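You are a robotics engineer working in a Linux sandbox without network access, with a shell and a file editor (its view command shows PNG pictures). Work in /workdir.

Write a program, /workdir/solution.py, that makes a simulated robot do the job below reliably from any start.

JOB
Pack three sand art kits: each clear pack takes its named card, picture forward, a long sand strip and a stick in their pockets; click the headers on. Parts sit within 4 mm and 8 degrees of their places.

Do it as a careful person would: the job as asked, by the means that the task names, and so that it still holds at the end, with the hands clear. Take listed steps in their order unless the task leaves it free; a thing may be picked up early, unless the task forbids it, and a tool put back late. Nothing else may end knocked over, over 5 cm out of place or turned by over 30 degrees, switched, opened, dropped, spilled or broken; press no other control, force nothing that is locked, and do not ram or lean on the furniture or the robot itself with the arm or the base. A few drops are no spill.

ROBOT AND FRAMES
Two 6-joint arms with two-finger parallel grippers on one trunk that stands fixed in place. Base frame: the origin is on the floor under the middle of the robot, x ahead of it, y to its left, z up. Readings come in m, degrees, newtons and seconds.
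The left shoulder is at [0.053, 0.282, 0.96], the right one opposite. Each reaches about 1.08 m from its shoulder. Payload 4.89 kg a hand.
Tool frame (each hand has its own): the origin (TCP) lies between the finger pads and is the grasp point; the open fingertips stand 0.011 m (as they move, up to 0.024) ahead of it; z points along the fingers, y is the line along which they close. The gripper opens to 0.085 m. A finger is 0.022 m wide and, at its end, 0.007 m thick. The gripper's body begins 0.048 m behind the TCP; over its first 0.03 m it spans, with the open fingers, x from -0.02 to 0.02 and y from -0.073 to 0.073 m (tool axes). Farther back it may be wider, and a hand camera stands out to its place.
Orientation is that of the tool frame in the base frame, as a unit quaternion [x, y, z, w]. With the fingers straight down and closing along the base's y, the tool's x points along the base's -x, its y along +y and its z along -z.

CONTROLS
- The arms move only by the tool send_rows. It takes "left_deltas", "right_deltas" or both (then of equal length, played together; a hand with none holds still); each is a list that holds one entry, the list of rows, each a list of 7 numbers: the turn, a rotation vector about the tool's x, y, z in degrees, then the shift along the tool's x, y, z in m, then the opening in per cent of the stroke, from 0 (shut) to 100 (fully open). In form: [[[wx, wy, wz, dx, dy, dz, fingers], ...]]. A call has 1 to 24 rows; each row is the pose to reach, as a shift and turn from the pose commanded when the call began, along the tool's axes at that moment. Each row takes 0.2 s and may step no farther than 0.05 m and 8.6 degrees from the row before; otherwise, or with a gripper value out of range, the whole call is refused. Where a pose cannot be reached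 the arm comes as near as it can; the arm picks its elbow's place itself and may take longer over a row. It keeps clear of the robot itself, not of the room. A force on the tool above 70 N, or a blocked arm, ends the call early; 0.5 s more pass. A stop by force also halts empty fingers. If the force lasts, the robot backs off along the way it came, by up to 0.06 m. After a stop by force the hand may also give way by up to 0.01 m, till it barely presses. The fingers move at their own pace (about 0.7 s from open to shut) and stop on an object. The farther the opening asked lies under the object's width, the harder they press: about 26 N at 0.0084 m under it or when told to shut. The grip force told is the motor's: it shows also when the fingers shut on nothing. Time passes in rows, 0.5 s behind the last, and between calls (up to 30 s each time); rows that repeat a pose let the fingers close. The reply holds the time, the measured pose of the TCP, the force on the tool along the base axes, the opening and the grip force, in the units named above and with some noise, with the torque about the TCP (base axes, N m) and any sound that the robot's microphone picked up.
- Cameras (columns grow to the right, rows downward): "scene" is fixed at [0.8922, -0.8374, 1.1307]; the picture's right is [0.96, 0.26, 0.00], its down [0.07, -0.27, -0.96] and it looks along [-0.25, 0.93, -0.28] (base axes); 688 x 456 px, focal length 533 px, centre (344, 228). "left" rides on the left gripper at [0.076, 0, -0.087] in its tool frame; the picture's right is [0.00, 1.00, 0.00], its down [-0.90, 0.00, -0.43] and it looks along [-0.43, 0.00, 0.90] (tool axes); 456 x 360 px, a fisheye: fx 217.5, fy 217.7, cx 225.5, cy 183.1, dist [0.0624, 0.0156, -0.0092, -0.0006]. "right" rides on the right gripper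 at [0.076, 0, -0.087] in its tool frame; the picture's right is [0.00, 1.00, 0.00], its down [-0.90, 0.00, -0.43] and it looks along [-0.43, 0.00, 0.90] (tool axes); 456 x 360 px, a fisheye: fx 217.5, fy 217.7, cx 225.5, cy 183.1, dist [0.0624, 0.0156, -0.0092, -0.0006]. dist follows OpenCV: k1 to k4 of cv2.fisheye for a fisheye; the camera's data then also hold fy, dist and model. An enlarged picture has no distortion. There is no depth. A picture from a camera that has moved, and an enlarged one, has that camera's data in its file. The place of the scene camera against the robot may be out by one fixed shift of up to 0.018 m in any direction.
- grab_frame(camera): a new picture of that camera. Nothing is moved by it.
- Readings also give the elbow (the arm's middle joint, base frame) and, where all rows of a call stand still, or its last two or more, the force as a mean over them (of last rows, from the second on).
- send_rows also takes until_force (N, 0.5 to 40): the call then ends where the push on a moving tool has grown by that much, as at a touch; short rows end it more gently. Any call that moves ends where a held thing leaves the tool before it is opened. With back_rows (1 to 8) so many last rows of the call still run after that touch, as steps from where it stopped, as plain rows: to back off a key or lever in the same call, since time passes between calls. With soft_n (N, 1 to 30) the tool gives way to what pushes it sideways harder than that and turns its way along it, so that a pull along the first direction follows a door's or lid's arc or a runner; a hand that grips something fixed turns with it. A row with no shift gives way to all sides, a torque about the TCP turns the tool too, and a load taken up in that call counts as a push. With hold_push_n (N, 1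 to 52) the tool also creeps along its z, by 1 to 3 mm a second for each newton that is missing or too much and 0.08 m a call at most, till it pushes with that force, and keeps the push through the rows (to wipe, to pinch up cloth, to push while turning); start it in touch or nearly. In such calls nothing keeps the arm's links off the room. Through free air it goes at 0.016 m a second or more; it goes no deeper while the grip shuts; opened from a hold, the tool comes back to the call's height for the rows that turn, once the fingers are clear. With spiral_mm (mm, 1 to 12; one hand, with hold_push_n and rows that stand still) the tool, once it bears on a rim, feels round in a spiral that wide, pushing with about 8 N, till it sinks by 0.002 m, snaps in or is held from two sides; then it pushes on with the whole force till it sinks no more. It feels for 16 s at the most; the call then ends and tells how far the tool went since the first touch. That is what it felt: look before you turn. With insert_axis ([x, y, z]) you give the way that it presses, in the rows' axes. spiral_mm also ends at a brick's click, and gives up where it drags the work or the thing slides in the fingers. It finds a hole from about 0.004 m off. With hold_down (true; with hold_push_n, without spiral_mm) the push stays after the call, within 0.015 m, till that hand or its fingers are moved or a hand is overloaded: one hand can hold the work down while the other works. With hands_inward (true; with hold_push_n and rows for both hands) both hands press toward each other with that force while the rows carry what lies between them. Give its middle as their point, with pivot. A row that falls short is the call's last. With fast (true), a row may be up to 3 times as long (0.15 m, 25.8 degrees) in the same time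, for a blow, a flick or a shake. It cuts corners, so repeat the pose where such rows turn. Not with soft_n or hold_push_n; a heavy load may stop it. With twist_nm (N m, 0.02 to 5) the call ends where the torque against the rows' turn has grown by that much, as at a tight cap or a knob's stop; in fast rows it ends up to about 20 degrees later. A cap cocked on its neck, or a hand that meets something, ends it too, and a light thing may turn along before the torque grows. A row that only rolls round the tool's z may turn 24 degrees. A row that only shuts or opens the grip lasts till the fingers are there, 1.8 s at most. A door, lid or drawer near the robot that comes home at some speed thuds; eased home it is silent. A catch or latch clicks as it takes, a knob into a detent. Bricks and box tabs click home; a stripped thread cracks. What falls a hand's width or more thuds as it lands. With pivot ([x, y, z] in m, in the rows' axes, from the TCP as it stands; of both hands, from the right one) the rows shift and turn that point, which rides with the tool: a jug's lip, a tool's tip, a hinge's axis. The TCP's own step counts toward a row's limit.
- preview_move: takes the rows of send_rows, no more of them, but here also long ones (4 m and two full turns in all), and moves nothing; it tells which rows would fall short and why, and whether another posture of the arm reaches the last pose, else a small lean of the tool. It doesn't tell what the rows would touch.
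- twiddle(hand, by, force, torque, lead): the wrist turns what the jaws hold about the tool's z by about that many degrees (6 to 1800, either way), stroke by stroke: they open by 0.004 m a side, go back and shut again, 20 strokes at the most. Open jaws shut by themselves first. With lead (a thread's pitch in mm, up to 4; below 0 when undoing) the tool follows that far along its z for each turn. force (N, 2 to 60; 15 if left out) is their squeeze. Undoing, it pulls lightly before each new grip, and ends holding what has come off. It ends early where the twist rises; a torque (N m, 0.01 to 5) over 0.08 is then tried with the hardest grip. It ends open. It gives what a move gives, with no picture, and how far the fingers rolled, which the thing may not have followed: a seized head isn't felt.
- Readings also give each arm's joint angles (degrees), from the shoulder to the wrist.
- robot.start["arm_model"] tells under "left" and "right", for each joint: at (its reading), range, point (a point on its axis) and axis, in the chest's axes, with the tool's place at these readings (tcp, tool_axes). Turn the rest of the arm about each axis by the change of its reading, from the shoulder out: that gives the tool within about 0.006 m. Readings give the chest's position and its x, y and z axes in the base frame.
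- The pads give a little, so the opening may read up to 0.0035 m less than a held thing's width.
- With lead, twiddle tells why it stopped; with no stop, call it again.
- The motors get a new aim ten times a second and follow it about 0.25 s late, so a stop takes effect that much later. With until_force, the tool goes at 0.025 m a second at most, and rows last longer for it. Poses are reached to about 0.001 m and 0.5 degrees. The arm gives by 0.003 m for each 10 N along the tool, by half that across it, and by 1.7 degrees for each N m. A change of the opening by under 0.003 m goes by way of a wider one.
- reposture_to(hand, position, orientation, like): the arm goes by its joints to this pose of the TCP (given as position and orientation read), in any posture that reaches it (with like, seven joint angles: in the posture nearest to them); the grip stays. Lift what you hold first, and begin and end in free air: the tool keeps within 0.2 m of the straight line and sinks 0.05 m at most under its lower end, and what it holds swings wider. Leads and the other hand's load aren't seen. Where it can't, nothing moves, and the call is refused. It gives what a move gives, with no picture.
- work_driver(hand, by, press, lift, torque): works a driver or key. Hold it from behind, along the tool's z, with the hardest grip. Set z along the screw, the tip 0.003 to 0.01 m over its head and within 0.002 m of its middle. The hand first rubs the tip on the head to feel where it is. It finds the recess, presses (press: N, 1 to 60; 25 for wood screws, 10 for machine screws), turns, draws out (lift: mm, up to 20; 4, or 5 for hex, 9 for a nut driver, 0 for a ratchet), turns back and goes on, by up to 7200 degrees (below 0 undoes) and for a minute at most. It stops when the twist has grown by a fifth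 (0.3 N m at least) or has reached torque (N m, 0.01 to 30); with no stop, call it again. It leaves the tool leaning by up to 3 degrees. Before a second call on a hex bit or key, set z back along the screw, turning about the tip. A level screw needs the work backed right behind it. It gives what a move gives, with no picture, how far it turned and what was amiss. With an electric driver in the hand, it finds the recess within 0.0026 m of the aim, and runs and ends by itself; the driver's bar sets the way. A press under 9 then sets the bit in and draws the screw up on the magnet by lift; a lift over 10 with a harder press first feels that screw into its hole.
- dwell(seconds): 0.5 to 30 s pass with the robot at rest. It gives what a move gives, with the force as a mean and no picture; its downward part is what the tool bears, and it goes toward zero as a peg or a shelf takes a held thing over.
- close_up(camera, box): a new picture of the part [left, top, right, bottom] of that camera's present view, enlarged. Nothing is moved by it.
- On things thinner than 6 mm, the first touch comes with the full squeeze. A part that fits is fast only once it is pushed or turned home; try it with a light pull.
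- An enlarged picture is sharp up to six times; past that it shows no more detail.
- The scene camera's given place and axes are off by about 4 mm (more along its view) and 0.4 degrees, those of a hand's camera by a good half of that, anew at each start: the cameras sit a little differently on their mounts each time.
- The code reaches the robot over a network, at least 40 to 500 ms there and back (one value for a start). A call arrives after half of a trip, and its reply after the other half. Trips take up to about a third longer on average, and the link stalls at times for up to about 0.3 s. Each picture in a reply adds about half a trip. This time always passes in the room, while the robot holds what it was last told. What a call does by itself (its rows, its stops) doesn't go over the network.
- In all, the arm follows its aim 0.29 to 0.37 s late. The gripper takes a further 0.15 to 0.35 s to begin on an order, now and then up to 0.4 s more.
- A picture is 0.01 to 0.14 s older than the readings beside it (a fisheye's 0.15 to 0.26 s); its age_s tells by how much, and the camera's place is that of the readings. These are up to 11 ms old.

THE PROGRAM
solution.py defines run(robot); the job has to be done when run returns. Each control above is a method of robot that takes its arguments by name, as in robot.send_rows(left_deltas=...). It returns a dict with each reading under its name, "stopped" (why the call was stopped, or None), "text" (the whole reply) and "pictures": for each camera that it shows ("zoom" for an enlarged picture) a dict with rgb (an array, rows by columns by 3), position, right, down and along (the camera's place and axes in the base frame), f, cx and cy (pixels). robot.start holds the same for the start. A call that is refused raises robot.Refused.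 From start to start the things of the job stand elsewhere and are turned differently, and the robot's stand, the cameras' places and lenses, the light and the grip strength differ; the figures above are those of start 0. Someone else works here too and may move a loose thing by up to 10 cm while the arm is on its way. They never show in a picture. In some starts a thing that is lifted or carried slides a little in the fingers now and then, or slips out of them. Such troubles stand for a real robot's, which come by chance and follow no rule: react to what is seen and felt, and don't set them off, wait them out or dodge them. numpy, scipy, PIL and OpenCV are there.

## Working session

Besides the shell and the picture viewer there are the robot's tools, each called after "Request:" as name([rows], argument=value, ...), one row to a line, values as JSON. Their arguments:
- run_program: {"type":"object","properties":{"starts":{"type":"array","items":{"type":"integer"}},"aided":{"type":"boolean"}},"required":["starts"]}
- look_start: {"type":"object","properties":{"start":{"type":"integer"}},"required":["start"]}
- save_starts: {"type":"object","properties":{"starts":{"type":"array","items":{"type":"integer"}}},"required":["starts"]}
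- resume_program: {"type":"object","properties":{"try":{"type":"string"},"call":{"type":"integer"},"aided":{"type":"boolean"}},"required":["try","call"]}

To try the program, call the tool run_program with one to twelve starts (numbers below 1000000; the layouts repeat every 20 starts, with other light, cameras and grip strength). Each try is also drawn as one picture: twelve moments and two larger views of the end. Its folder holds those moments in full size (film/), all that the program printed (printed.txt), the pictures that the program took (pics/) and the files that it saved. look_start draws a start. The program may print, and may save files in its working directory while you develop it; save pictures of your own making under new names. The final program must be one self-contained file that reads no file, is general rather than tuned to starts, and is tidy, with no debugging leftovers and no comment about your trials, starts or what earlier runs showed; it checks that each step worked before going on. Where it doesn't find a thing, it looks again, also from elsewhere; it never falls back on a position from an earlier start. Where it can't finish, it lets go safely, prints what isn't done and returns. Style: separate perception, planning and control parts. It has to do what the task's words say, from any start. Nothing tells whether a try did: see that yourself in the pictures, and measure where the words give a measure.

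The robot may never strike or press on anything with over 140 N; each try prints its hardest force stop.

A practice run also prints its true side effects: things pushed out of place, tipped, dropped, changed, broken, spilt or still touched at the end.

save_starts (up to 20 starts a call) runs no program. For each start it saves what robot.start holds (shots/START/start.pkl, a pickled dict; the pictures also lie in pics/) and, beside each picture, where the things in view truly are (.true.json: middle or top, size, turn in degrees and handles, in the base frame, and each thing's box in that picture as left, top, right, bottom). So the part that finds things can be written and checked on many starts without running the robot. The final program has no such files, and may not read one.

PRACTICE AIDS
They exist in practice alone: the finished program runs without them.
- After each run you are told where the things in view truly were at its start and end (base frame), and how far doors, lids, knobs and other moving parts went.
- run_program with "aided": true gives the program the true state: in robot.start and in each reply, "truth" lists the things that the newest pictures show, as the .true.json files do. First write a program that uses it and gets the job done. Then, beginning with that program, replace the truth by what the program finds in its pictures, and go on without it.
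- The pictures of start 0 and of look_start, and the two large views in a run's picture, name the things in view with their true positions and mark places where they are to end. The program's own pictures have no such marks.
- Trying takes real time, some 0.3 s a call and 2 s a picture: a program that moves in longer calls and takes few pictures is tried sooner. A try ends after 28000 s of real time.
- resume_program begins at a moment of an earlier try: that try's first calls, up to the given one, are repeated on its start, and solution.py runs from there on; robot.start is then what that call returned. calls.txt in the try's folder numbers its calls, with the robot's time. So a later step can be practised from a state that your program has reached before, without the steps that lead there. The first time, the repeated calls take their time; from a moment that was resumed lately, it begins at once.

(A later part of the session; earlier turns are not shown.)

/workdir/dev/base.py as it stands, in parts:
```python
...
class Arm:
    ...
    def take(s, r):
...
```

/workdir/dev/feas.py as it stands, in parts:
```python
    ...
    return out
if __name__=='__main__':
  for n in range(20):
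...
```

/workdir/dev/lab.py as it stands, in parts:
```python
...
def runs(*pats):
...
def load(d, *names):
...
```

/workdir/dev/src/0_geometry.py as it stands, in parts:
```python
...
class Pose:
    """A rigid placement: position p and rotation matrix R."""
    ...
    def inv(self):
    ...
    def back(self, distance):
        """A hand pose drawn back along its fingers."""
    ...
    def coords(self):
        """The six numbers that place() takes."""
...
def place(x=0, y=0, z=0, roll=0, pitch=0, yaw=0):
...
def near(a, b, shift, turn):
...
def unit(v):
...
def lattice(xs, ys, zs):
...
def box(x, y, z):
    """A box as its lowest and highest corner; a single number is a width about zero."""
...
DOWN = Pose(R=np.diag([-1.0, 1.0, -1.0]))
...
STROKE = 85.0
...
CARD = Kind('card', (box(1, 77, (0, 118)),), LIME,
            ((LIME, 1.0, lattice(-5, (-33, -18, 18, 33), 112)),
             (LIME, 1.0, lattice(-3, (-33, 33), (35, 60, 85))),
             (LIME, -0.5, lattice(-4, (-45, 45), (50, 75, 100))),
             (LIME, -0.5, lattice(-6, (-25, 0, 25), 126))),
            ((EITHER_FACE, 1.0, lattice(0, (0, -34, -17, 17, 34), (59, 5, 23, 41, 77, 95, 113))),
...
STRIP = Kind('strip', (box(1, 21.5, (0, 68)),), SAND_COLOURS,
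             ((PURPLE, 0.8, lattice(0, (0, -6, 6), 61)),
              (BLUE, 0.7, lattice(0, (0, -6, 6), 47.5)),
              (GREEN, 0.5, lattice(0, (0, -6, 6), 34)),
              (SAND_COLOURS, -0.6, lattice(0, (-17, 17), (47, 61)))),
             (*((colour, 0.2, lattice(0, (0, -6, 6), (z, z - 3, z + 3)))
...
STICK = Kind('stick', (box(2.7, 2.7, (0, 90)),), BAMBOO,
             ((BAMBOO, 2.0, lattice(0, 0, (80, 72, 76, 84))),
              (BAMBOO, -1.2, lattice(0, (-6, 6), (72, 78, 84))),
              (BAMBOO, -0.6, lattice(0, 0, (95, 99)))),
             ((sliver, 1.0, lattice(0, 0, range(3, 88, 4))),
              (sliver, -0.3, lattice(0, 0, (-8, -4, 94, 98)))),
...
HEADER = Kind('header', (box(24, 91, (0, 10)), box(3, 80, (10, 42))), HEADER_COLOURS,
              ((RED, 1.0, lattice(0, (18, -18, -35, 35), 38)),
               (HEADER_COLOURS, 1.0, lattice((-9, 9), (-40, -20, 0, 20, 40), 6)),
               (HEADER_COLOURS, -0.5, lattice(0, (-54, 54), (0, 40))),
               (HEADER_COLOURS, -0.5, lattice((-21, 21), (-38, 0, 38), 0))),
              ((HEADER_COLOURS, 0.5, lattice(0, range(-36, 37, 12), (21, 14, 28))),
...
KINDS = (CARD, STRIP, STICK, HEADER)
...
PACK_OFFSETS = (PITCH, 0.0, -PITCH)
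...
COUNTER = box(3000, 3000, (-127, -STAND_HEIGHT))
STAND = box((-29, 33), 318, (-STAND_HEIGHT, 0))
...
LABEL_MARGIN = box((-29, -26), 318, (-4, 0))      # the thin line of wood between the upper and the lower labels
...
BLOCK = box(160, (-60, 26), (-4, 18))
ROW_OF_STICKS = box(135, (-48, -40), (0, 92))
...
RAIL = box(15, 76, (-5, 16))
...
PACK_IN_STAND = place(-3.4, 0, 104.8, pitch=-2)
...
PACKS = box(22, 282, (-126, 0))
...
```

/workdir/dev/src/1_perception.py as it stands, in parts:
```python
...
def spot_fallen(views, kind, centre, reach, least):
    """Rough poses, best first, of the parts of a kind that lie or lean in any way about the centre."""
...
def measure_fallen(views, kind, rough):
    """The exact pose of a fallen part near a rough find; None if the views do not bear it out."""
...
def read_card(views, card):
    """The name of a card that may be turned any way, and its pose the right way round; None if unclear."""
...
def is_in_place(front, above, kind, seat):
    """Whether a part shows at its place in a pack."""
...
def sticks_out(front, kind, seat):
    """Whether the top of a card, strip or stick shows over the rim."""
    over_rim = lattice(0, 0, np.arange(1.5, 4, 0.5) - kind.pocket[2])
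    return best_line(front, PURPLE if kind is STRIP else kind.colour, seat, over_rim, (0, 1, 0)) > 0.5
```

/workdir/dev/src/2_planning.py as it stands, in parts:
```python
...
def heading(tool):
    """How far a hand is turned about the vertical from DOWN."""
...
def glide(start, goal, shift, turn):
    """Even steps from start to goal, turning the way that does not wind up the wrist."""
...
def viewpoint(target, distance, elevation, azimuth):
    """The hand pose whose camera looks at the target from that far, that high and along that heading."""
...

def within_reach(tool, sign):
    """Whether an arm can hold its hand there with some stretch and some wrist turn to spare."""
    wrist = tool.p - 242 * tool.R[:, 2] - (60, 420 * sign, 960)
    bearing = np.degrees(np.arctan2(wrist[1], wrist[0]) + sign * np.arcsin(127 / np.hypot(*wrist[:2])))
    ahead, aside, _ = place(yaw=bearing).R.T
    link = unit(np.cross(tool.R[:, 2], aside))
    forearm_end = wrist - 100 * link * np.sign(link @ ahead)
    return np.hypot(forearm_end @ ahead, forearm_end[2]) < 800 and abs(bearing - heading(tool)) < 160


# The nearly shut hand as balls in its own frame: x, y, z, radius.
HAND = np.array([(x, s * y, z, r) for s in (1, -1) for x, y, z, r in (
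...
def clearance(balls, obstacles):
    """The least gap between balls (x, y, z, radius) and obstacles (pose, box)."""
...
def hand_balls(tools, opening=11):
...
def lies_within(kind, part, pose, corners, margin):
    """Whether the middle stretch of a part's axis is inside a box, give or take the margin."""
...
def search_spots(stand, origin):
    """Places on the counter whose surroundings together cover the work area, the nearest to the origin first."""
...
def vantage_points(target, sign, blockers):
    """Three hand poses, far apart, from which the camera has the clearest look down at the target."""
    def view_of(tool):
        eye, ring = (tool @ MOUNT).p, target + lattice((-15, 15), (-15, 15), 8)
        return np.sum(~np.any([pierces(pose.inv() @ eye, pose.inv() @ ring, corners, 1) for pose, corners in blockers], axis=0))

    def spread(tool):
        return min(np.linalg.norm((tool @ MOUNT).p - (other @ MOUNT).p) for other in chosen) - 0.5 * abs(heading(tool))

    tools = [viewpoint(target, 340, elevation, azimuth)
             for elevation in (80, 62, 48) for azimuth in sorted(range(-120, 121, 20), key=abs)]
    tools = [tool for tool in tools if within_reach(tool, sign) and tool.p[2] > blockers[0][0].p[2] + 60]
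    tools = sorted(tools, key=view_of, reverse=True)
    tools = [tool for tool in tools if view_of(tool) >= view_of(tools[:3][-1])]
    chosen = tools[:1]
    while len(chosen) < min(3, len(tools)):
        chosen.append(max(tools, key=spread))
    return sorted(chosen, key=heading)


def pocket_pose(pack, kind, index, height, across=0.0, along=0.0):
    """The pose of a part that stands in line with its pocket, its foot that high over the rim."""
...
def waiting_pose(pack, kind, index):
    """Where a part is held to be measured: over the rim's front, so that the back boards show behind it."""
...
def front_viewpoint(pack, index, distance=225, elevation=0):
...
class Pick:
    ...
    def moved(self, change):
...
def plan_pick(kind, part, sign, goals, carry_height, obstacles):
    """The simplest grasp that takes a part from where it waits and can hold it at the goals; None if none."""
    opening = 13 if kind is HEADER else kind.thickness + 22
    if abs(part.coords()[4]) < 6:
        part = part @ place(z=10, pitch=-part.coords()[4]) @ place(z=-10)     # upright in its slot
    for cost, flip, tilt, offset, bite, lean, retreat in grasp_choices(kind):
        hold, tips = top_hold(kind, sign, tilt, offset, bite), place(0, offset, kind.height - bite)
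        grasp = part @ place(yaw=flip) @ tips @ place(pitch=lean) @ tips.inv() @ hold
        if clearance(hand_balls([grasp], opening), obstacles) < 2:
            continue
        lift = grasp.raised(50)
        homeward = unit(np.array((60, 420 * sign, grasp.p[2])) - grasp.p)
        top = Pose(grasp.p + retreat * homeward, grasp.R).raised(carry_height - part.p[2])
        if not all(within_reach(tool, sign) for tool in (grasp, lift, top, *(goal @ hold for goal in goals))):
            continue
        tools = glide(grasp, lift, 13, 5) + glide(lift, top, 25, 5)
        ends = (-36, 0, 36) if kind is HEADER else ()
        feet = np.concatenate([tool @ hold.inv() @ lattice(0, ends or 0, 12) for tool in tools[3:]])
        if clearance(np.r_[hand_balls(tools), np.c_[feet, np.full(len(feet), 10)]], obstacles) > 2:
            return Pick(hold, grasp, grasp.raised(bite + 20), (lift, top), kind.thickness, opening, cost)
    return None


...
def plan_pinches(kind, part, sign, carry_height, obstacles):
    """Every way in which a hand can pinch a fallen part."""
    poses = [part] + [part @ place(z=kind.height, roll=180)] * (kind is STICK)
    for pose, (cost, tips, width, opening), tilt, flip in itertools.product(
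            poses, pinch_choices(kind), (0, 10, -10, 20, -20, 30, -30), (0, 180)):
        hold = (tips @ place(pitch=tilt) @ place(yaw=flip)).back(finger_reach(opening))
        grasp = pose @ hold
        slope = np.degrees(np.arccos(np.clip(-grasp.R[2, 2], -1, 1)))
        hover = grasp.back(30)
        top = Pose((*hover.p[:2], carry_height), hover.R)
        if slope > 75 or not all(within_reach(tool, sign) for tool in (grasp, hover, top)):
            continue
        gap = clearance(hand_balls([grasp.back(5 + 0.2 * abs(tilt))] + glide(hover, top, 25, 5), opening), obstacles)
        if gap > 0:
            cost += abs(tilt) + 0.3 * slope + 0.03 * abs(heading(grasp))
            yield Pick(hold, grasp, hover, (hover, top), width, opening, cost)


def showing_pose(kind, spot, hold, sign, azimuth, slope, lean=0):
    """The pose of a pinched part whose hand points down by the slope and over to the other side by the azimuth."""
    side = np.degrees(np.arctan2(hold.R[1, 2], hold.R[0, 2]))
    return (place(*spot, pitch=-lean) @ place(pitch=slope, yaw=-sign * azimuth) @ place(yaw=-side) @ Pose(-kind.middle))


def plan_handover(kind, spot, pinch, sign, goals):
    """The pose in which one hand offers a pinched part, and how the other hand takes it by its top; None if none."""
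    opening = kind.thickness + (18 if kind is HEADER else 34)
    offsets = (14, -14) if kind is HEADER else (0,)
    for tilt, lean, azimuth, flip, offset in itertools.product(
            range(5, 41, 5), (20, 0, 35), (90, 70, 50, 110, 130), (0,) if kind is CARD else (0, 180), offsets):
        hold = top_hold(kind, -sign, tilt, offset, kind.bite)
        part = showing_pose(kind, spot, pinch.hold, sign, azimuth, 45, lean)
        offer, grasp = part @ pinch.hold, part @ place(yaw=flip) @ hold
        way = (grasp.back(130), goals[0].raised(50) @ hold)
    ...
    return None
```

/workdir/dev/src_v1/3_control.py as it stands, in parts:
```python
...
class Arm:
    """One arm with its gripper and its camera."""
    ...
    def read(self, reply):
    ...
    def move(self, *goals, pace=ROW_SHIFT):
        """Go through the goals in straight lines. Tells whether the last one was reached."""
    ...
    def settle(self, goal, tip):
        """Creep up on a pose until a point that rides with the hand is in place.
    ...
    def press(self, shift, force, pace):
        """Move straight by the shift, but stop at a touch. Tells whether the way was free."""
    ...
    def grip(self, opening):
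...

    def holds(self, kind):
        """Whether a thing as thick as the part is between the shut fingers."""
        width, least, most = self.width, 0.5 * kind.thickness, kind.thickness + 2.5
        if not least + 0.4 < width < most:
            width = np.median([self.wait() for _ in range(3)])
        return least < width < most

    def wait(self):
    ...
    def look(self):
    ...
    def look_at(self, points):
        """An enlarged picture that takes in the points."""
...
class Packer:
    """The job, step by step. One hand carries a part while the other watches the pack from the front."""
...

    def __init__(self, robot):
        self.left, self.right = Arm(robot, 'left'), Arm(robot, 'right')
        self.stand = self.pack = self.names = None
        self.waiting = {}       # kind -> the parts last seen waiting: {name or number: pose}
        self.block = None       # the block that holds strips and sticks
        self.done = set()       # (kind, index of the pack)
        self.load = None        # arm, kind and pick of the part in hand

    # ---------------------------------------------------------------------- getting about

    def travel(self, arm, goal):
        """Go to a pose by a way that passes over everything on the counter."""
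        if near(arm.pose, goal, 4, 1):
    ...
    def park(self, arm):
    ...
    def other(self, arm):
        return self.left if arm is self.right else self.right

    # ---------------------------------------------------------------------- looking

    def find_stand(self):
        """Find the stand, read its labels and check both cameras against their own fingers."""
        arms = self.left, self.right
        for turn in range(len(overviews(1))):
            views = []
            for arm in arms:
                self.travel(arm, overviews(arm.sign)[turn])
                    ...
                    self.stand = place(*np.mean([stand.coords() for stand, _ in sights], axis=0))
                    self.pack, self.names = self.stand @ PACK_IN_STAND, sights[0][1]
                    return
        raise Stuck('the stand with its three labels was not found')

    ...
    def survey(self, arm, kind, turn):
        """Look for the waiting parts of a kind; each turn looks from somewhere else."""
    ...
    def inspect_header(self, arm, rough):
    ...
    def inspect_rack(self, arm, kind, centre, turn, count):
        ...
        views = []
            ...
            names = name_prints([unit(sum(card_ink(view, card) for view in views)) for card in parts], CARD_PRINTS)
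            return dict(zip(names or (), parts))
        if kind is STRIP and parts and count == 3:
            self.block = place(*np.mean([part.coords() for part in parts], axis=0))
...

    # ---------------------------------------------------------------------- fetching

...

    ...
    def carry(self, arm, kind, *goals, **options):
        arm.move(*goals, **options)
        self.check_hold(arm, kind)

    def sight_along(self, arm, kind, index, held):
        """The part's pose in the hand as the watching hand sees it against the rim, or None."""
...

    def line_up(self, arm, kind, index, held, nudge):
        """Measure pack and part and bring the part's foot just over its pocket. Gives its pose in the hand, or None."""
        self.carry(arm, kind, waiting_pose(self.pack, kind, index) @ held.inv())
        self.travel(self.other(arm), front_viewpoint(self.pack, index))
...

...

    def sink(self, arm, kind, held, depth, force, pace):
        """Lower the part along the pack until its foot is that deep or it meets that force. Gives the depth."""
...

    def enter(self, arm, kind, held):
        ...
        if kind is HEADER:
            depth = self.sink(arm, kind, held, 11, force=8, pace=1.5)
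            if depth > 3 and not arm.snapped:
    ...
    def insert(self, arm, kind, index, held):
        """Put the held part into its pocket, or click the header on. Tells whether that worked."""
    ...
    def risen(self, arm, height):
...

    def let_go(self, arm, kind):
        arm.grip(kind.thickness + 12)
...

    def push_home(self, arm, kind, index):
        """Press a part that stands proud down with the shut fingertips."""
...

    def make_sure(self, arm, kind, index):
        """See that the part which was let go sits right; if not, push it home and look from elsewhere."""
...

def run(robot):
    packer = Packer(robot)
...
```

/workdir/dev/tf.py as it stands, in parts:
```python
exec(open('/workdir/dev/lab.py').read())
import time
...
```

```bash
cd /workdir; python3 - <<'E'
p='dev/src/2_planning.py'; s=open(p).read()
a=s.index('def within_reach'); b=s.index('# The nearly shut hand')
s=s[:a]+'''def shoulder(sign):
    return np.array((60, 420 * sign, 960))


def posture(tool, sign):
    """For a hand pose: the bearing of the arm's plane, and the two joints that link the forearm to the hand."""
    wrist = tool.back(242).p
    x, y, _ = wrist - shoulder(sign)
    bearing = np.degrees(np.arctan2(y, x) + sign * np.arcsin(127 / np.hypot(x, y)))
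    ahead, aside, _ = place(yaw=bearing).R.T
    link = unit(np.cross(tool.R[:, 2], aside))
    joint = wrist - 100 * link * np.sign(link @ ahead)
    return bearing, joint, joint + 127 * sign * aside


def within_reach(tool, sign):
    """Whether an arm can hold its hand there with some stretch and some wrist turn to spare."""
    bearing, _, forearm_end = posture(tool, sign)
    return np.linalg.norm(forearm_end - shoulder(sign)) < 800 and abs(bearing - heading(tool)) < 160


'''+s[b:]
s=s.replace('''unit(np.array((60, 420 * sign, grasp.p[2])) - grasp.p)''','''unit((shoulder(sign) - grasp.p) * (1, 1, 0))''')
s=s.replace(''' if within_reach(tool, sign) and tool.p[2] > blockers[0][0].p[2] + 60]
    tools = sorted(tools, key=view_of, reverse=True)''',''']
    tools = sorted((tool for tool in tools if within_reach(tool, sign)), key=view_of, reverse=True)''').replace('''    tools = [tool for tool in tools]
''','')
s=s.replace('''        ends = (-36, 0, 36) if kind is HEADER else ()
        feet = np.concatenate([tool @ hold.inv() @ lattice(0, ends or 0, 12) for tool in tools[3:]])
''','''        feet = np.concatenate([tool @ hold.inv() @ lattice(0, (-36, 0, 36), 12) for tool in tools[3:] if kind is HEADER] or [[top.p]])
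''')
s=s.replace('''        feet = np.concatenate([tool @ hold.inv() @ lattice(0, (-36, 0, 36), 12) for tool in tools[3:] if kind is HEADER] or [[top.p]])
        if clearance(np.r_[hand_balls(tools), np.c_[feet, np.full(len(feet), 10)]], obstacles) > 2:
''','''        feet = [(*foot, 10) for tool in tools[3:] for foot in tool @ hold.inv() @ lattice(0, (-36, 0, 36), 12) if kind is HEADER]
        if clearance(np.array([*hand_balls(tools), *feet]), obstacles) > 2:
''')
s=s.replace('''        gap = clearance(hand_balls([grasp.back(5 + 0.2 * abs(tilt))] + glide(hover, top, 25, 5), opening), obstacles)
        if gap > 0:
''','''        hand = hand_balls([grasp.back(5 + 0.2 * abs(tilt))] + glide(hover, top, 25, 5), opening)
        if clearance(np.r_[hand, [(*joint, 65) for joint in posture(grasp, sign)[1:]]], obstacles) > 0:
''')
a=s.index('def showing_pose'); b=s.index('def plan_handover')
s=s[:a]+'''def showing_poses(spot, sign, azimuth):
    """A hand that holds a card up at the spot, and the other hand looking at the card's far side."""
    return place(*spot, pitch=-70, yaw=-sign * azimuth) @ DOWN, viewpoint(spot, 270, 12, 90 * sign)


'''+s[b:]
s=s.replace('''    offsets = (14, -14) if kind is HEADER else (0,)
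''','''    offsets = (14, -14) if kind is HEADER else (0,)
    facing = place(yaw=-np.degrees(np.arctan2(pinch.hold.R[1, 2], pinch.hold.R[0, 2]))) @ Pose(-kind.middle)
''').replace('''showing_pose(kind, spot, pinch.hold, sign, azimuth, 45, lean)''','''place(*spot, pitch=-lean) @ place(pitch=45, yaw=-sign * azimuth) @ facing''')
open(p,'w').write(s)

p='dev/src/3_control.py'; s=open(p).read()
s=s.replace('''    def holds(self, kind):
        """Whether a thing as thick as the part is between the shut fingers."""
        width, least, most = self.width, 0.5 * kind.thickness, kind.thickness + 2.5
        if not least + 0.4 < width < most:
            width = np.median([self.wait() for _ in range(3)])
        return least < width < most
''','''    def take(self, pick, beyond=0, slack=2, pace=6):
        """From the hover go in as far as the grasp, or beyond it up to a touch, and grip. Tells whether the part is held."""
        self.press(pick.grasp.back(-beyond).p - self.pose.p, force=5, pace=pace)
        if (pick.grasp.inv() @ self.pose.p)[2] < -slack:
            return False
        self.grip(pick.width - 4 if pick.width > STROKE / 2 else 0)       # a card's edges take only a light grip
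        if self.holds(pick.width):
            return True
        self.grip(pick.opening)
        return False

    def holds(self, width):
        """Whether a thing of that width is between the shut fingers."""
        reading, least, most = self.width, max(0.5 * width, width - 2.8), width + 2.5
        if not least + 0.4 < reading < most:
            reading = np.median([self.wait() for _ in range(3)])
        return least < reading < most
''')
a=s.index('    def __init__(self, robot):\n        self.left, self.right'); b=s.index('    # ---------------------------------------------------------------------- getting about')
s=s[:a]+'''    def __init__(self, robot):
        self.left, self.right = Arm(robot, 'left'), Arm(robot, 'right')
        self.stand = self.pack = self.names = None
        self.waiting = {kind: {} for kind in KINDS}     # the parts last seen standing: {name or number: pose}
        self.block = None       # the block that holds strips and sticks
        self.rails = []         # the rails of the card rack
        self.done = set()       # (kind, index of the pack)
        self.load = {}          # arm -> the pick of the part that it holds
        self.lost_at = None     # about where a part last left the fingers
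        self.pinched = []       # where pinches have been tried

'''+s[b:]
s=s.replace('''        return self.left if arm is self.right else self.right
''','''        return self.left if arm is self.right else self.right

    def carrier(self, kind):
        return self.left if kind is CARD else self.right

    def missing(self, kind):
        """The packs that are ready for a part of this kind; a header goes only on a pack that is full."""
        first = KINDS[:-1] if kind is HEADER else ()
        return [i for i in range(3) if (kind, i) not in self.done and all((other, i) in self.done for other in first)]
''')
s=s.replace('''self.stand @ PACK_IN_STAND, sights[0][1]
''','''self.stand @ PACK_IN_STAND, sights[0][1]
                    self.lost_at = self.stand.p
''')
s=s.replace('''            return dict(zip(names or (), parts))
''','''            self.rails = self.rails or [place(*card.p, yaw=card.coords()[5]) for card in parts]
            return dict(zip(names or (), parts))
''')
a=s.index('    # ---------------------------------------------------------------------- fetching'); b=s.index('    def sight_along')
s=s[:a]+'''    def look_for_strays(self, kind, spot, reach, least):
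        """Look down at a spot from three sides. Gives the views and the parts that are there, but not in a pack."""
        arm = self.left if spot[1] > 0 else self.right
        self.park(self.other(arm))
        arm.opening, half, views = STROKE, reach + 0.45 * kind.height, []
        for tool in vantage_points(spot, arm.sign, self.fixtures()):
            self.travel(arm, tool)
            views.append(arm.look_at(spot + lattice((-half, half), (-half, half), (0, 0.5 * reach))))
        places = [(self.pack, PACKS, 0.5), (self.stand, LABEL_MARGIN, 3)] + [(*thing, 2) for thing in self.headers_on()]
        return views, [rough for rough in (spot_fallen(views, kind, spot, reach, least) if len(views) > 1 else ())
                       if not any(lies_within(kind, rough, *where) for where in places)]

    def search(self, kind):
        """Search the counter for a part that is not where such parts stand. Gives its pose, or None."""
        for spot in search_spots(self.stand, self.lost_at):
            for glimpse in self.look_for_strays(kind, spot, 85, 0.55)[1][:2]:
                views, roughs = self.look_for_strays(kind, glimpse @ kind.middle, 30, 0.72)
                part = roughs and measure_fallen(views, kind, roughs[0])
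                if part:
                    self.lost_at = part @ kind.middle
                    return part
        return None

    # ---------------------------------------------------------------------- fetching

    def headers_on(self):
        return [(pocket_pose(self.pack, k, i, k.pocket[2]), b) for k, i in self.done if k is HEADER for b in k.boxes]

    def fixtures(self):
        """The stand, the packs with the headers that are on, the block and the rails, each as pose and box."""
        things = [(self.stand, STAND), (self.pack, PACKS)] + ([(self.block, BLOCK)] if self.block else [])
        return things + self.headers_on() + [(rail, RAIL) for rail in self.rails]

    def obstacles(self, taken=None):
        """What a hand has to keep clear of, but for the header that it takes."""
        headers = [(pose, b) for pose in self.waiting[HEADER].values() if pose is not taken for b in HEADER.boxes]
        return [(self.stand, COUNTER)] + self.fixtures() + headers

    def goals(self, kind, index):
        return waiting_pose(self.pack, kind, index), pocket_pose(self.pack, kind, index, 0)

    def choose(self, kind, index):
        """The waiting part that suits the pack best, with the way to pick it."""
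        sign, height = self.carrier(kind).sign, self.pack.p[2] + (50 if self.headers_on() else 25)
        picks = [(key, pick) for key, part in self.waiting[kind].items() if kind is not CARD or key == self.names[index]
                 if (pick := plan_pick(kind, part, sign, self.goals(kind, index), height, self.obstacles(part)))]
        return min(picks, key=lambda item: item[1].cost + item[1].grasp.p[0] / 100, default=(None, None))

    def hover(self, arm, pick):
        arm.opening = pick.opening
        return self.travel(arm, pick.way[-1]) and arm.move(*pick.way[-2::-1], pick.hover)

    def fetch(self, arm, kind, key, pick):
        """Grasp a waiting part. Gives the pick as it was made, or None if the hand stayed empty."""
        expected = found = self.waiting[kind].pop(key)
        if not self.hover(arm, pick):
            return None
        if kind is HEADER:      # headers stand loose: see from close by that this one is still there
            found = self.inspect_header(arm, expected)
        if found and near(found, expected, 6, 4):
            pick = pick.moved(found @ expected.inv())
            if (found is expected or arm.move(pick.hover)) and arm.take(pick):
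                return pick
        elif found:
            self.waiting[kind][key] = found
        if key not in self.waiting[kind]:
            self.waiting[kind] = {}
        arm.move(pick.way[0], pace=15)
        self.travel(arm, pick.way[-1])
        return None

    # ---------------------------------------------------------------------- inserting

    def check_hold(self, arm):
        if not arm.holds(self.load[arm].width):
            del self.load[arm]
            raise Dropped

    def carry(self, arm, *goals, **options):
        """Move with a part in hand and see that it is still there. Tells whether the goal was reached."""
        start = arm.pose.p
        arrived = arm.move(*goals, **options)
        self.lost_at = arm.pose.p + unit(start - arm.pose.p) * min(140, np.linalg.norm(start - arm.pose.p))
        self.check_hold(arm)
        return arrived

'''+s[b:]
s=s.replace('self.carry(arm, kind, ','self.carry(arm, ').replace('self.check_hold(arm, kind)','self.check_hold(arm)')
s=s.replace('def sink(self, arm, kind, held','def sink(self, arm, held').replace('self.sink(arm, kind, held','self.sink(arm, held')
a=s.index('    def let_go'); b=s.index('    def push_home')
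s=s[:a]+'''    def let_go(self, arm):
        arm.grip(min(self.load.pop(arm).width + 12, STROKE))

    def put_back(self, arm):
        """Set the held part down where it came from."""
        pick = self.load[arm]
        self.park(self.other(arm))
        if arm.pose.p[2] > pick.way[0].p[2] + 10:
            self.travel(arm, pick.way[-1])
        for nudge in self.NUDGES:
            arm.move(Pose(pick.way[0].p + (*nudge, 0), pick.grasp.R), pace=15)
            arm.press(pick.grasp.p - pick.way[0].p, force=4, pace=3)
            if arm.pose.p[2] < pick.grasp.p[2] + 12:
                break
        self.let_go(arm)
        arm.move(pick.way[0], pace=15)

'''+s[b:]
a=s.index('    def make_sure'); b=s.index('def run(robot)')
s=s[:a]+'''    def make_sure(self, arm, kind, index, let_go=True):
        """See whether a part sits right in a pack and note it; one that stands proud is pushed home."""
        seat, watcher = pocket_pose(self.pack, kind, index, kind.pocket[2]), self.other(arm)
        middle = (0, PACK_OFFSETS[index], 0)
        for elevation in (0, 12):
            self.travel(watcher, front_viewpoint(self.pack, index, elevation=elevation))
            front = watcher.look_at(self.pack @ (lattice(0, (-62, 62), (-105, 45)) + middle))
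            above = arm.look_at(self.pack @ (lattice((-15, 15), (-48, 48), 0) + middle)) if kind is CARD else None
            proud = sticks_out(front, kind, seat) and not (kind is HEADER and (arm.snapped or elevation))
            if not proud and is_in_place(front, above, kind, seat):
                self.done.add((kind, index))
                return True
            if not (proud or let_go):
                break
            if elevation == 0:
                self.push_home(arm, kind, index)
        return False

    def deliver(self, arm, kind, index, pick, way):
        """Take a grasped part along the way to its pack and leave it there."""
        self.load[arm], arm.snapped = pick, False
        try:
            for goal, pace in way:
                self.carry(arm, goal, pace=pace)
            if not self.insert(arm, kind, index, pick.hold.inv()):
                return self.put_back(arm)
        except Dropped:
            return self.after_drop(arm, kind, index, pick)
        self.let_go(arm)
        arm.move(self.risen(arm, 50), pace=15)
        if not self.make_sure(arm, kind, index):
            self.waiting[kind] = {}

    # ---------------------------------------------------------------------- recovering

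    def after_drop(self, arm, kind, index, pick):
        """A part that slipped out over the packs may have gone into one of them: look."""
        self.waiting[kind] = {}
        foot = self.pack.inv() @ arm.pose @ pick.hold.inv().p
        if abs(foot[0]) < 60 and abs(foot[1]) < 150:
            arm.grip(pick.opening)
            arm.move(self.risen(arm, 50), pace=15)
            for candidate in self.missing(kind):
                if kind is not CARD or candidate == index:
                    self.make_sure(arm, kind, candidate, let_go=False)

    def choose_pinch(self, kind, part):
        """The hand and the pinch that suit a fallen part best; a pinch that failed before comes last."""
        def cost(option):
            arm, pick = option
            repeats = sum(np.linalg.norm(pick.grasp.p - tried) < 8 for tried in self.pinched)
            return pick.cost + 30 * repeats - 0.02 * arm.sign * part.p[1]

        obstacles = self.obstacles()
        if self.block and len(self.missing(STICK)) > (kind is STICK):
            obstacles.append((self.block, ROW_OF_STICKS))
        options = [(arm, pick) for arm in (self.left, self.right)
                   for pick in plan_pinches(kind, part, arm.sign, self.meeting_place()[2], obstacles)]
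        goals = self.goals(kind, self.missing(kind)[0])
        return next(((arm, pick) for arm, pick in sorted(options, key=cost)
                     if plan_handover(kind, self.meeting_place(), pick, arm.sign, goals)), (None, None))

    def meeting_place(self):
        return self.stand @ (35, 0, 240)

    def identify(self, arm, pinch):
        """Hold a pinched card up and read it. Gives its pack and the pinch in its true frame, or None."""
        watcher = self.other(arm)
        for azimuth in (55, 70, 40):
            showing, watching = showing_poses(self.meeting_place(), arm.sign, azimuth)
            self.carry(arm, showing)
            self.travel(watcher, watching)
            card = arm.pose @ pinch.hold.inv()
            reading = read_card([hand.look_at(card @ lattice(0, (-48, 48), (-10, 128))) for hand in (arm, watcher)], card)
            self.park(watcher)
            if reading and self.names.index(reading[0]) in self.missing(CARD):
                return self.names.index(reading[0]), replace(pinch, hold=reading[1].inv() @ arm.pose)
        return None

    def hand_over(self, giver, kind, index, pinch):
        """Pass a pinched part to the other hand, which takes it by the top. Gives that hand's pick, or None."""
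        taker = self.other(giver)
        plan = plan_handover(kind, self.meeting_place(), pinch, giver.sign, self.goals(kind, index))
        if not (plan and self.carry(giver, plan[0])):
            return None
        pick = plan[1].moved(giver.pose @ plan[0].inv())
        taker.opening = pick.opening
        for aside in (0, 5, -5):
            attempt = pick.moved(Pose(aside * pick.grasp.R[:, 1]))
            if taker.move(pick.way[0], attempt.hover) and taker.take(attempt, pace=3):
                self.load[taker] = pick
                self.let_go(giver)
                giver.move(giver.pose.back(90), pace=20)
                self.park(giver)
                return pick
            taker.move(pick.way[0], pace=20)
            self.check_hold(giver)
        return None

    def pinch_up(self, arm, kind, pinch):
        """Lift a fallen part, pass it on and deliver it; if it cannot be passed on, lay it down again."""
        self.park(self.other(arm))
        self.pinched.append(pinch.grasp.p)
        if self.hover(arm, pinch):
            arm.settle(pinch.hover, Pose())
            if arm.take(pinch, beyond=1 if kind is HEADER else 7, slack=8, pace=1.5):
                self.load[arm] = pinch
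        try:
            if arm in self.load:
                self.carry(arm, pinch.way[0], pace=6)
                self.carry(arm, pinch.way[1], pace=25)
                known = self.identify(arm, pinch) if kind is CARD else (self.missing(kind)[0], pinch)
                pick = known and self.hand_over(arm, kind, *known)
                if pick:
                    return self.deliver(self.other(arm), kind, known[0], pick, [(pick.way[-1], 30)])
                self.put_back(arm)
            arm.move(*pinch.way, pace=20)
        except Dropped:
            self.park(self.other(arm))

    def recover(self, kind):
        """Look for a stray part and set about it. Tells whether one was found."""
        part = self.search(kind)
        if not part:
            return False
        self.park(self.left)
        self.waiting[HEADER] = self.survey(self.right, HEADER, 0) if kind is not HEADER else {}
        if kind in (STRIP, HEADER) and part.R[2, 2] > 0.75:       # still nearly upright: it may be taken as usual
            self.waiting[kind] = {0: part}
            if self.choose(kind, self.missing(kind)[0])[1]:
                return True
            self.waiting[kind] = {}
        arm, pinch = self.choose_pinch(kind, part)
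        if pinch:
            self.pinch_up(arm, kind, pinch)
        return True

    # ---------------------------------------------------------------------- the job

    def pack_part(self, kind, index, round_):
        """Bring a standing part into one pack; where it is missed or lost, look for it again."""
        arm, looks, tries = self.carrier(kind), 0, 0
        while (kind, index) not in self.done and tries < 4:
            self.park(self.other(arm))
            key, pick = self.choose(kind, index)
            if pick:
                looks, tries = 0, tries + 1
                pick = self.fetch(arm, kind, key, pick)
                if pick:
                    self.deliver(arm, kind, index, pick, zip(pick.way, (10, Arm.ROW_SHIFT)))
            elif looks < 2:
                self.waiting[kind] = self.survey(arm, kind, looks * (round_ + 1))
                looks += 1
            else:
                return

    def work(self):
        """Cards first, then strips, sticks and headers; of each kind first those that stand, then the strays."""
        self.find_stand()
        for kind in KINDS:
            vain = 0
            for round_ in range(7):
                for index in self.missing(kind):
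                    self.pack_part(kind, index, round_)
                if not self.missing(kind) or vain == 2:
                    break
                vain += not self.recover(kind)

    def finish(self):
        """Put down what is still held, draw the hands back and tell what is not done."""
        for kind, index in itertools.product(KINDS, range(3)):
            if (kind, index) not in self.done:
                print(f'Not done: the {kind.name} of pack {index + 1} from the left.')
        for arm in list(self.load):
            self.put_back(arm)
        self.park(self.right)
        if self.pack:
            self.travel(self.left, front_viewpoint(self.pack, 1, distance=340, elevation=15))


'''+s[b:]
open(p,'w').write(s)
p='dev/src/1_perception.py'; s=open(p).read()
s=s.replace('''    """Whether the top of a card, strip or stick shows over the rim."""
    over_rim = lattice(0, 0, np.arange(1.5, 4, 0.5) - kind.pocket[2])
''','''    """Whether the top of a part shows over the rim."""
    over_rim = lattice(0, 0, np.arange(1.5, 4, 0.5) - kind.pocket[2] + 10 * (kind is HEADER))
''')
open(p,'w').write(s)
E
cat > dev/tp.py <<'E'
exec(open('/workdir/dev/lab.py').read())
import time
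F=[(d,a) for d in runs('019') for n,a,o in load(d,'fallen')]
if not os.path.exists('/tmp/fallen.pkl'):
    out=[]
    for d,a in F:
        kind,target,views,T=a[:4]
        found=views and spot_fallen(views,kind,np.r_[target[:2],T['centre'][2]*1000],30,0.72)
        part=found and measure_fallen(views,kind,found[0])
        st=[a for n,a,o in load(d,'stand')][0][0]
        if part: out.append((d[-3:],kind.name,part.p,part.R,st.p,st.R))
        else: print('unfound',d,kind.name,T)
    pickle.dump(out,open('/tmp/fallen.pkl','wb'))
class A:
    def __init__(s,sign): s.sign=sign
def packer(st,kind,index):
    pk=Packer.__new__(Packer); pk.stand=st; pk.pack=st@PACK_IN_STAND; pk.left,pk.right=A(1),A(-1)
    pk.block=st@place(6,-210,-23); pk.rails=[st@place(x,y,-22) for x,y in ((3,305),(59,227),(-53,383))]
    pk.waiting={k:{} for k in KINDS}; pk.pinched=[]; pk.names=['fish','car','deer']
    pk.done={(k,i) for k in KINDS[:KINDS.index(kind)] for i in range(3)}|{(kind,i) for i in range(3) if i!=index}
    return pk
if __name__=='__main__':
  for n,name,p,R,sp,sR in pickle.load(open('/tmp/fallen.pkl','rb')):
    kind=globals()[name.upper()]; part=Pose(p,R); pk=packer(Pose(sp,sR),kind,2); t=time.time()
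    direct=None
    if kind in (STRIP,HEADER) and part.R[2,2]>0.75:
        pk.waiting[kind]={0:part}; direct=pk.choose(kind,2)[1]; pk.waiting[kind]={}
    arm,pick=pk.choose_pinch(kind,part)
    h=pick and plan_handover(kind,pk.meeting_place(),pick,arm.sign,pk.goals(kind,2))
    print(n,name,(pk.stand.inv()@part@kind.middle).round(),'tilt',round(np.degrees(np.arccos(R[2,2]))),'direct',direct and round(direct.cost),pick and (arm.sign,round(pick.cost),round(heading(pick.grasp)),round(heading(h[0])),round(heading(h[1].grasp))),round(time.time()-t,1))
E
rm -f /tmp/fallen.pkl; python3 dev/tp.py 2>&1 | cut -c1-170
```

```text
unfound /workdir/runs/019_start100 strip {'name': 'long sand strip', 'centre': [0.75, 0.02, 0.895], 'size': [0.023, 0.006, 0.068], 'yaw': -97.0, 'tilt': 92, 'foot_top_z':
unfound /workdir/runs/019_start103 card {'name': 'deer card', 'centre': [0.631, 0.209, 0.776], 'size': [0.077, 0.001, 0.118], 'yaw': 178.0, 'tilt': 92, 'foot_top_z': [0.7
unfound /workdir/runs/019_start103 stick {'name': 'long bamboo stick', 'centre': [0.624, -0.065, 0.761], 'size': [0.003, 0.003, 0.09], 'yaw': 0.0, 'tilt': 90, 'foot_top_z
unfound /workdir/runs/019_start103 stick {'name': 'long bamboo stick', 'centre': [0.652, -0.159, 0.844], 'size': [0.003, 0.003, 0.09], 'yaw': 158.0, 'tilt': 3, 'foot_top_
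unfound /workdir/runs/019_start116 header {'name': 'red header', 'centre': [1.069, -0.078, 0.768], 'size': [0.091, 0.024, 0.042], 'yaw': -157.0, 'tilt': 108, 'foot_top_z'
100 card [-89. 110. -26.] tilt 90 direct None (1, 0, 0, 82, 6) 0.2
100 card [ 26. 172.  28.] tilt 34 direct None (1, 39, 37, 107, 13) 0.4
100 card [  9. 305.  -5.] tilt 90 direct None (1, 0, 1, -98, 6) 0.1
100 strip [  22. -194.   -2.] tilt 90 direct None (-1, 2, 82, 98, -6) 0.2
100 stick [-68. -30. -26.] tilt 90 direct None (1, 2, 64, -98, 6) 0.5
100 stick [ -17. -128.   -1.] tilt 90 direct None (-1, 27, -77, -80, -6) 0.5
100 stick [  14. -280.  -28.] tilt 90 direct None None 0.3
100 header [ 113. -124.  -20.] tilt 108 direct None None 0.0
101 card [  0. 291.  -7.] tilt 90 direct None (1, 1, -41, 82, 6) 0.2
101 card [-103.    7.  -28.] tilt 90 direct None (1, 0, -1, -98, 6) 0.3
101 strip [ -54. -216.   19.] tilt 15 direct 0 (-1, 49, -10, 93, -6) 0.2
101 strip [   4. -199.   19.] tilt 28 direct 10 (-1, 50, 25, 93, -6) 0.2
101 stick [ -43. -299.  -25.] tilt 90 direct None (-1, 0, 9, 98, -6) 0.4
101 stick [-86. -89. -27.] tilt 90 direct None (1, 1, -17, 82, 6) 0.5
103 card [-54. 274. -19.] tilt 90 direct None (1, 19, -86, -98, 6) 0.3
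103 strip [  66. -202.   22.] tilt 17 direct 0 None 0.1
103 stick [  -5. -168.  -21.] tilt 90 direct None (-1, 38, -10, 103, -6) 0.3
103 header [-83. -82. -18.] tilt 101 direct None (-1, 4, 15, 147, -45) 0.2
107 card [-91. 131. -27.] tilt 90 direct None (1, 0, 1, -98, 6) 0.2
107 card [  2. 268.  -5.] tilt 90 direct None (1, 0, -7, 82, 6) 0.1
107 strip [-42. -63. -26.] tilt 90 direct None None 0.2
107 stick [ -55. -108.  -28.] tilt 90 direct None (-1, 14, -60, 98, -4) 0.6
107 stick [ 135. -263.  -28.] tilt 90 direct None (-1, 13, -5, 100, -4) 0.2
107 header [ 121. -456.  -21.] tilt 108 direct None (-1, 6, -31, 168, -26) 0.1
113 card [-51. 207. -19.] tilt 90 direct None (1, 2, 52, 82, 6) 0.3
113 strip [-80.  64. -26.] tilt 90 direct None (-1, 10, -77, -82, -2) 0.4
113 strip [   2. -201.   12.] tilt 90 direct None (-1, 3, -90, 98, 85) 0.2
113 stick [-52. 128. -19.] tilt 90 direct None None 0.5
113 stick [-49.  24. -29.] tilt 90 direct None (-1, 40, -67, 103, 2) 0.6
116 card [  5. 214.  28.] tilt 79 direct None None 0.0
116 card [-32. 210. -10.] tilt 79 direct None (1, 6, -91, -98, 4) 0.4
116 card [ -86. -100.  -14.] tilt 107 direct None (-1, 5, -1, -82, 7) 0.5
116 strip [ -96. -143.  -22.] tilt 90 direct None (-1, 0, 1, -82, 2) 0.3
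116 strip [   2. -201.    2.] tilt 90 direct None (-1, 2, -68, 98, 2) 0.3
116 stick [-50.  47. -25.] tilt 90 direct None None 0.5
116 stick [  -4. -201.    5.] tilt 90 direct None (-1, 2, -67, -82, 7) 0.8
```

```bash
cd /workdir; ls; ls dev dev/src; wc -l dev/src/*; cat dev/build.sh; cat dev/rep.sh
```

```text
__pycache__
dev
layouts.txt
pics
runs
shots
solution.py
start0
dev:
base.py
base2.py
build.sh
cal0.py
cal_start0.pkl
collect_a.py
core.py
exp1.py
exp2.py
feas.py
kin.py
lab.py
m.png
m10.png
m6.png
m7.png
mont.py
only_first.py
ov.py
rect.py
rep.sh
sc0.png
sc12.png
sc18.png
sc6.png
showlog.py
spy.py
src
src_v1
steps.py
t1.py
tf.py
tp.py
wrap.py

dev/src:
0_geometry.py
1_perception.py
2_planning.py
3_control.py
  244 dev/src/0_geometry.py
  417 dev/src/1_perception.py
  249 dev/src/2_planning.py
  603 dev/src/3_control.py
 1513 total
#!/bin/bash
# build.sh [extra files...]  -> solution.py ; "build.sh final" gives the core alone
cd /workdir/dev
cat src/*.py > core.py
if [ "$1" = final ]; then cp core.py ../solution.py; else cat core.py "$@" wrap.py > ../solution.py; fi
python3 -m py_compile ../solution.py && wc -l ../solution.py
#!/bin/bash
cd /workdir/runs
for d in $1*; do echo "== $d lined $(grep -c lined $d/said.txt) sure $(grep -c ' sure' $d/said.txt) snaps $(grep -c 'heard: snap' $d/said.txt) surveys $(grep -c survey $d/said.txt) $(cat $d/printed.txt)"
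grep -E "NOT |FAILED|PUT BACK|PUSHED|short|!|lined.*None" $d/said.txt | grep -v "heard: snap" | sed -E 's/ +/ /g; s/; the commanded.*//; s/the force on the tool changed by as much as was asked/touch/' | cut -c1-150
grep lined $d/said.txt | python3 -c "
import sys,re
for l in sys.stdin:
    m=re.findall(r'\[([^\]]*)\]',l)
    if len(m)==3:
        a,b=[[float(x) for x in t.split()] for t in m[:2]]
        if abs(a[0])>1.2 or abs(a[1])>1 or abs(a[2]-3)>2 or max(map(abs,b[:3]))>4.5 or max(map(abs,b[3:]))>2: print(' '.join(l.split())[:130])"
done
```

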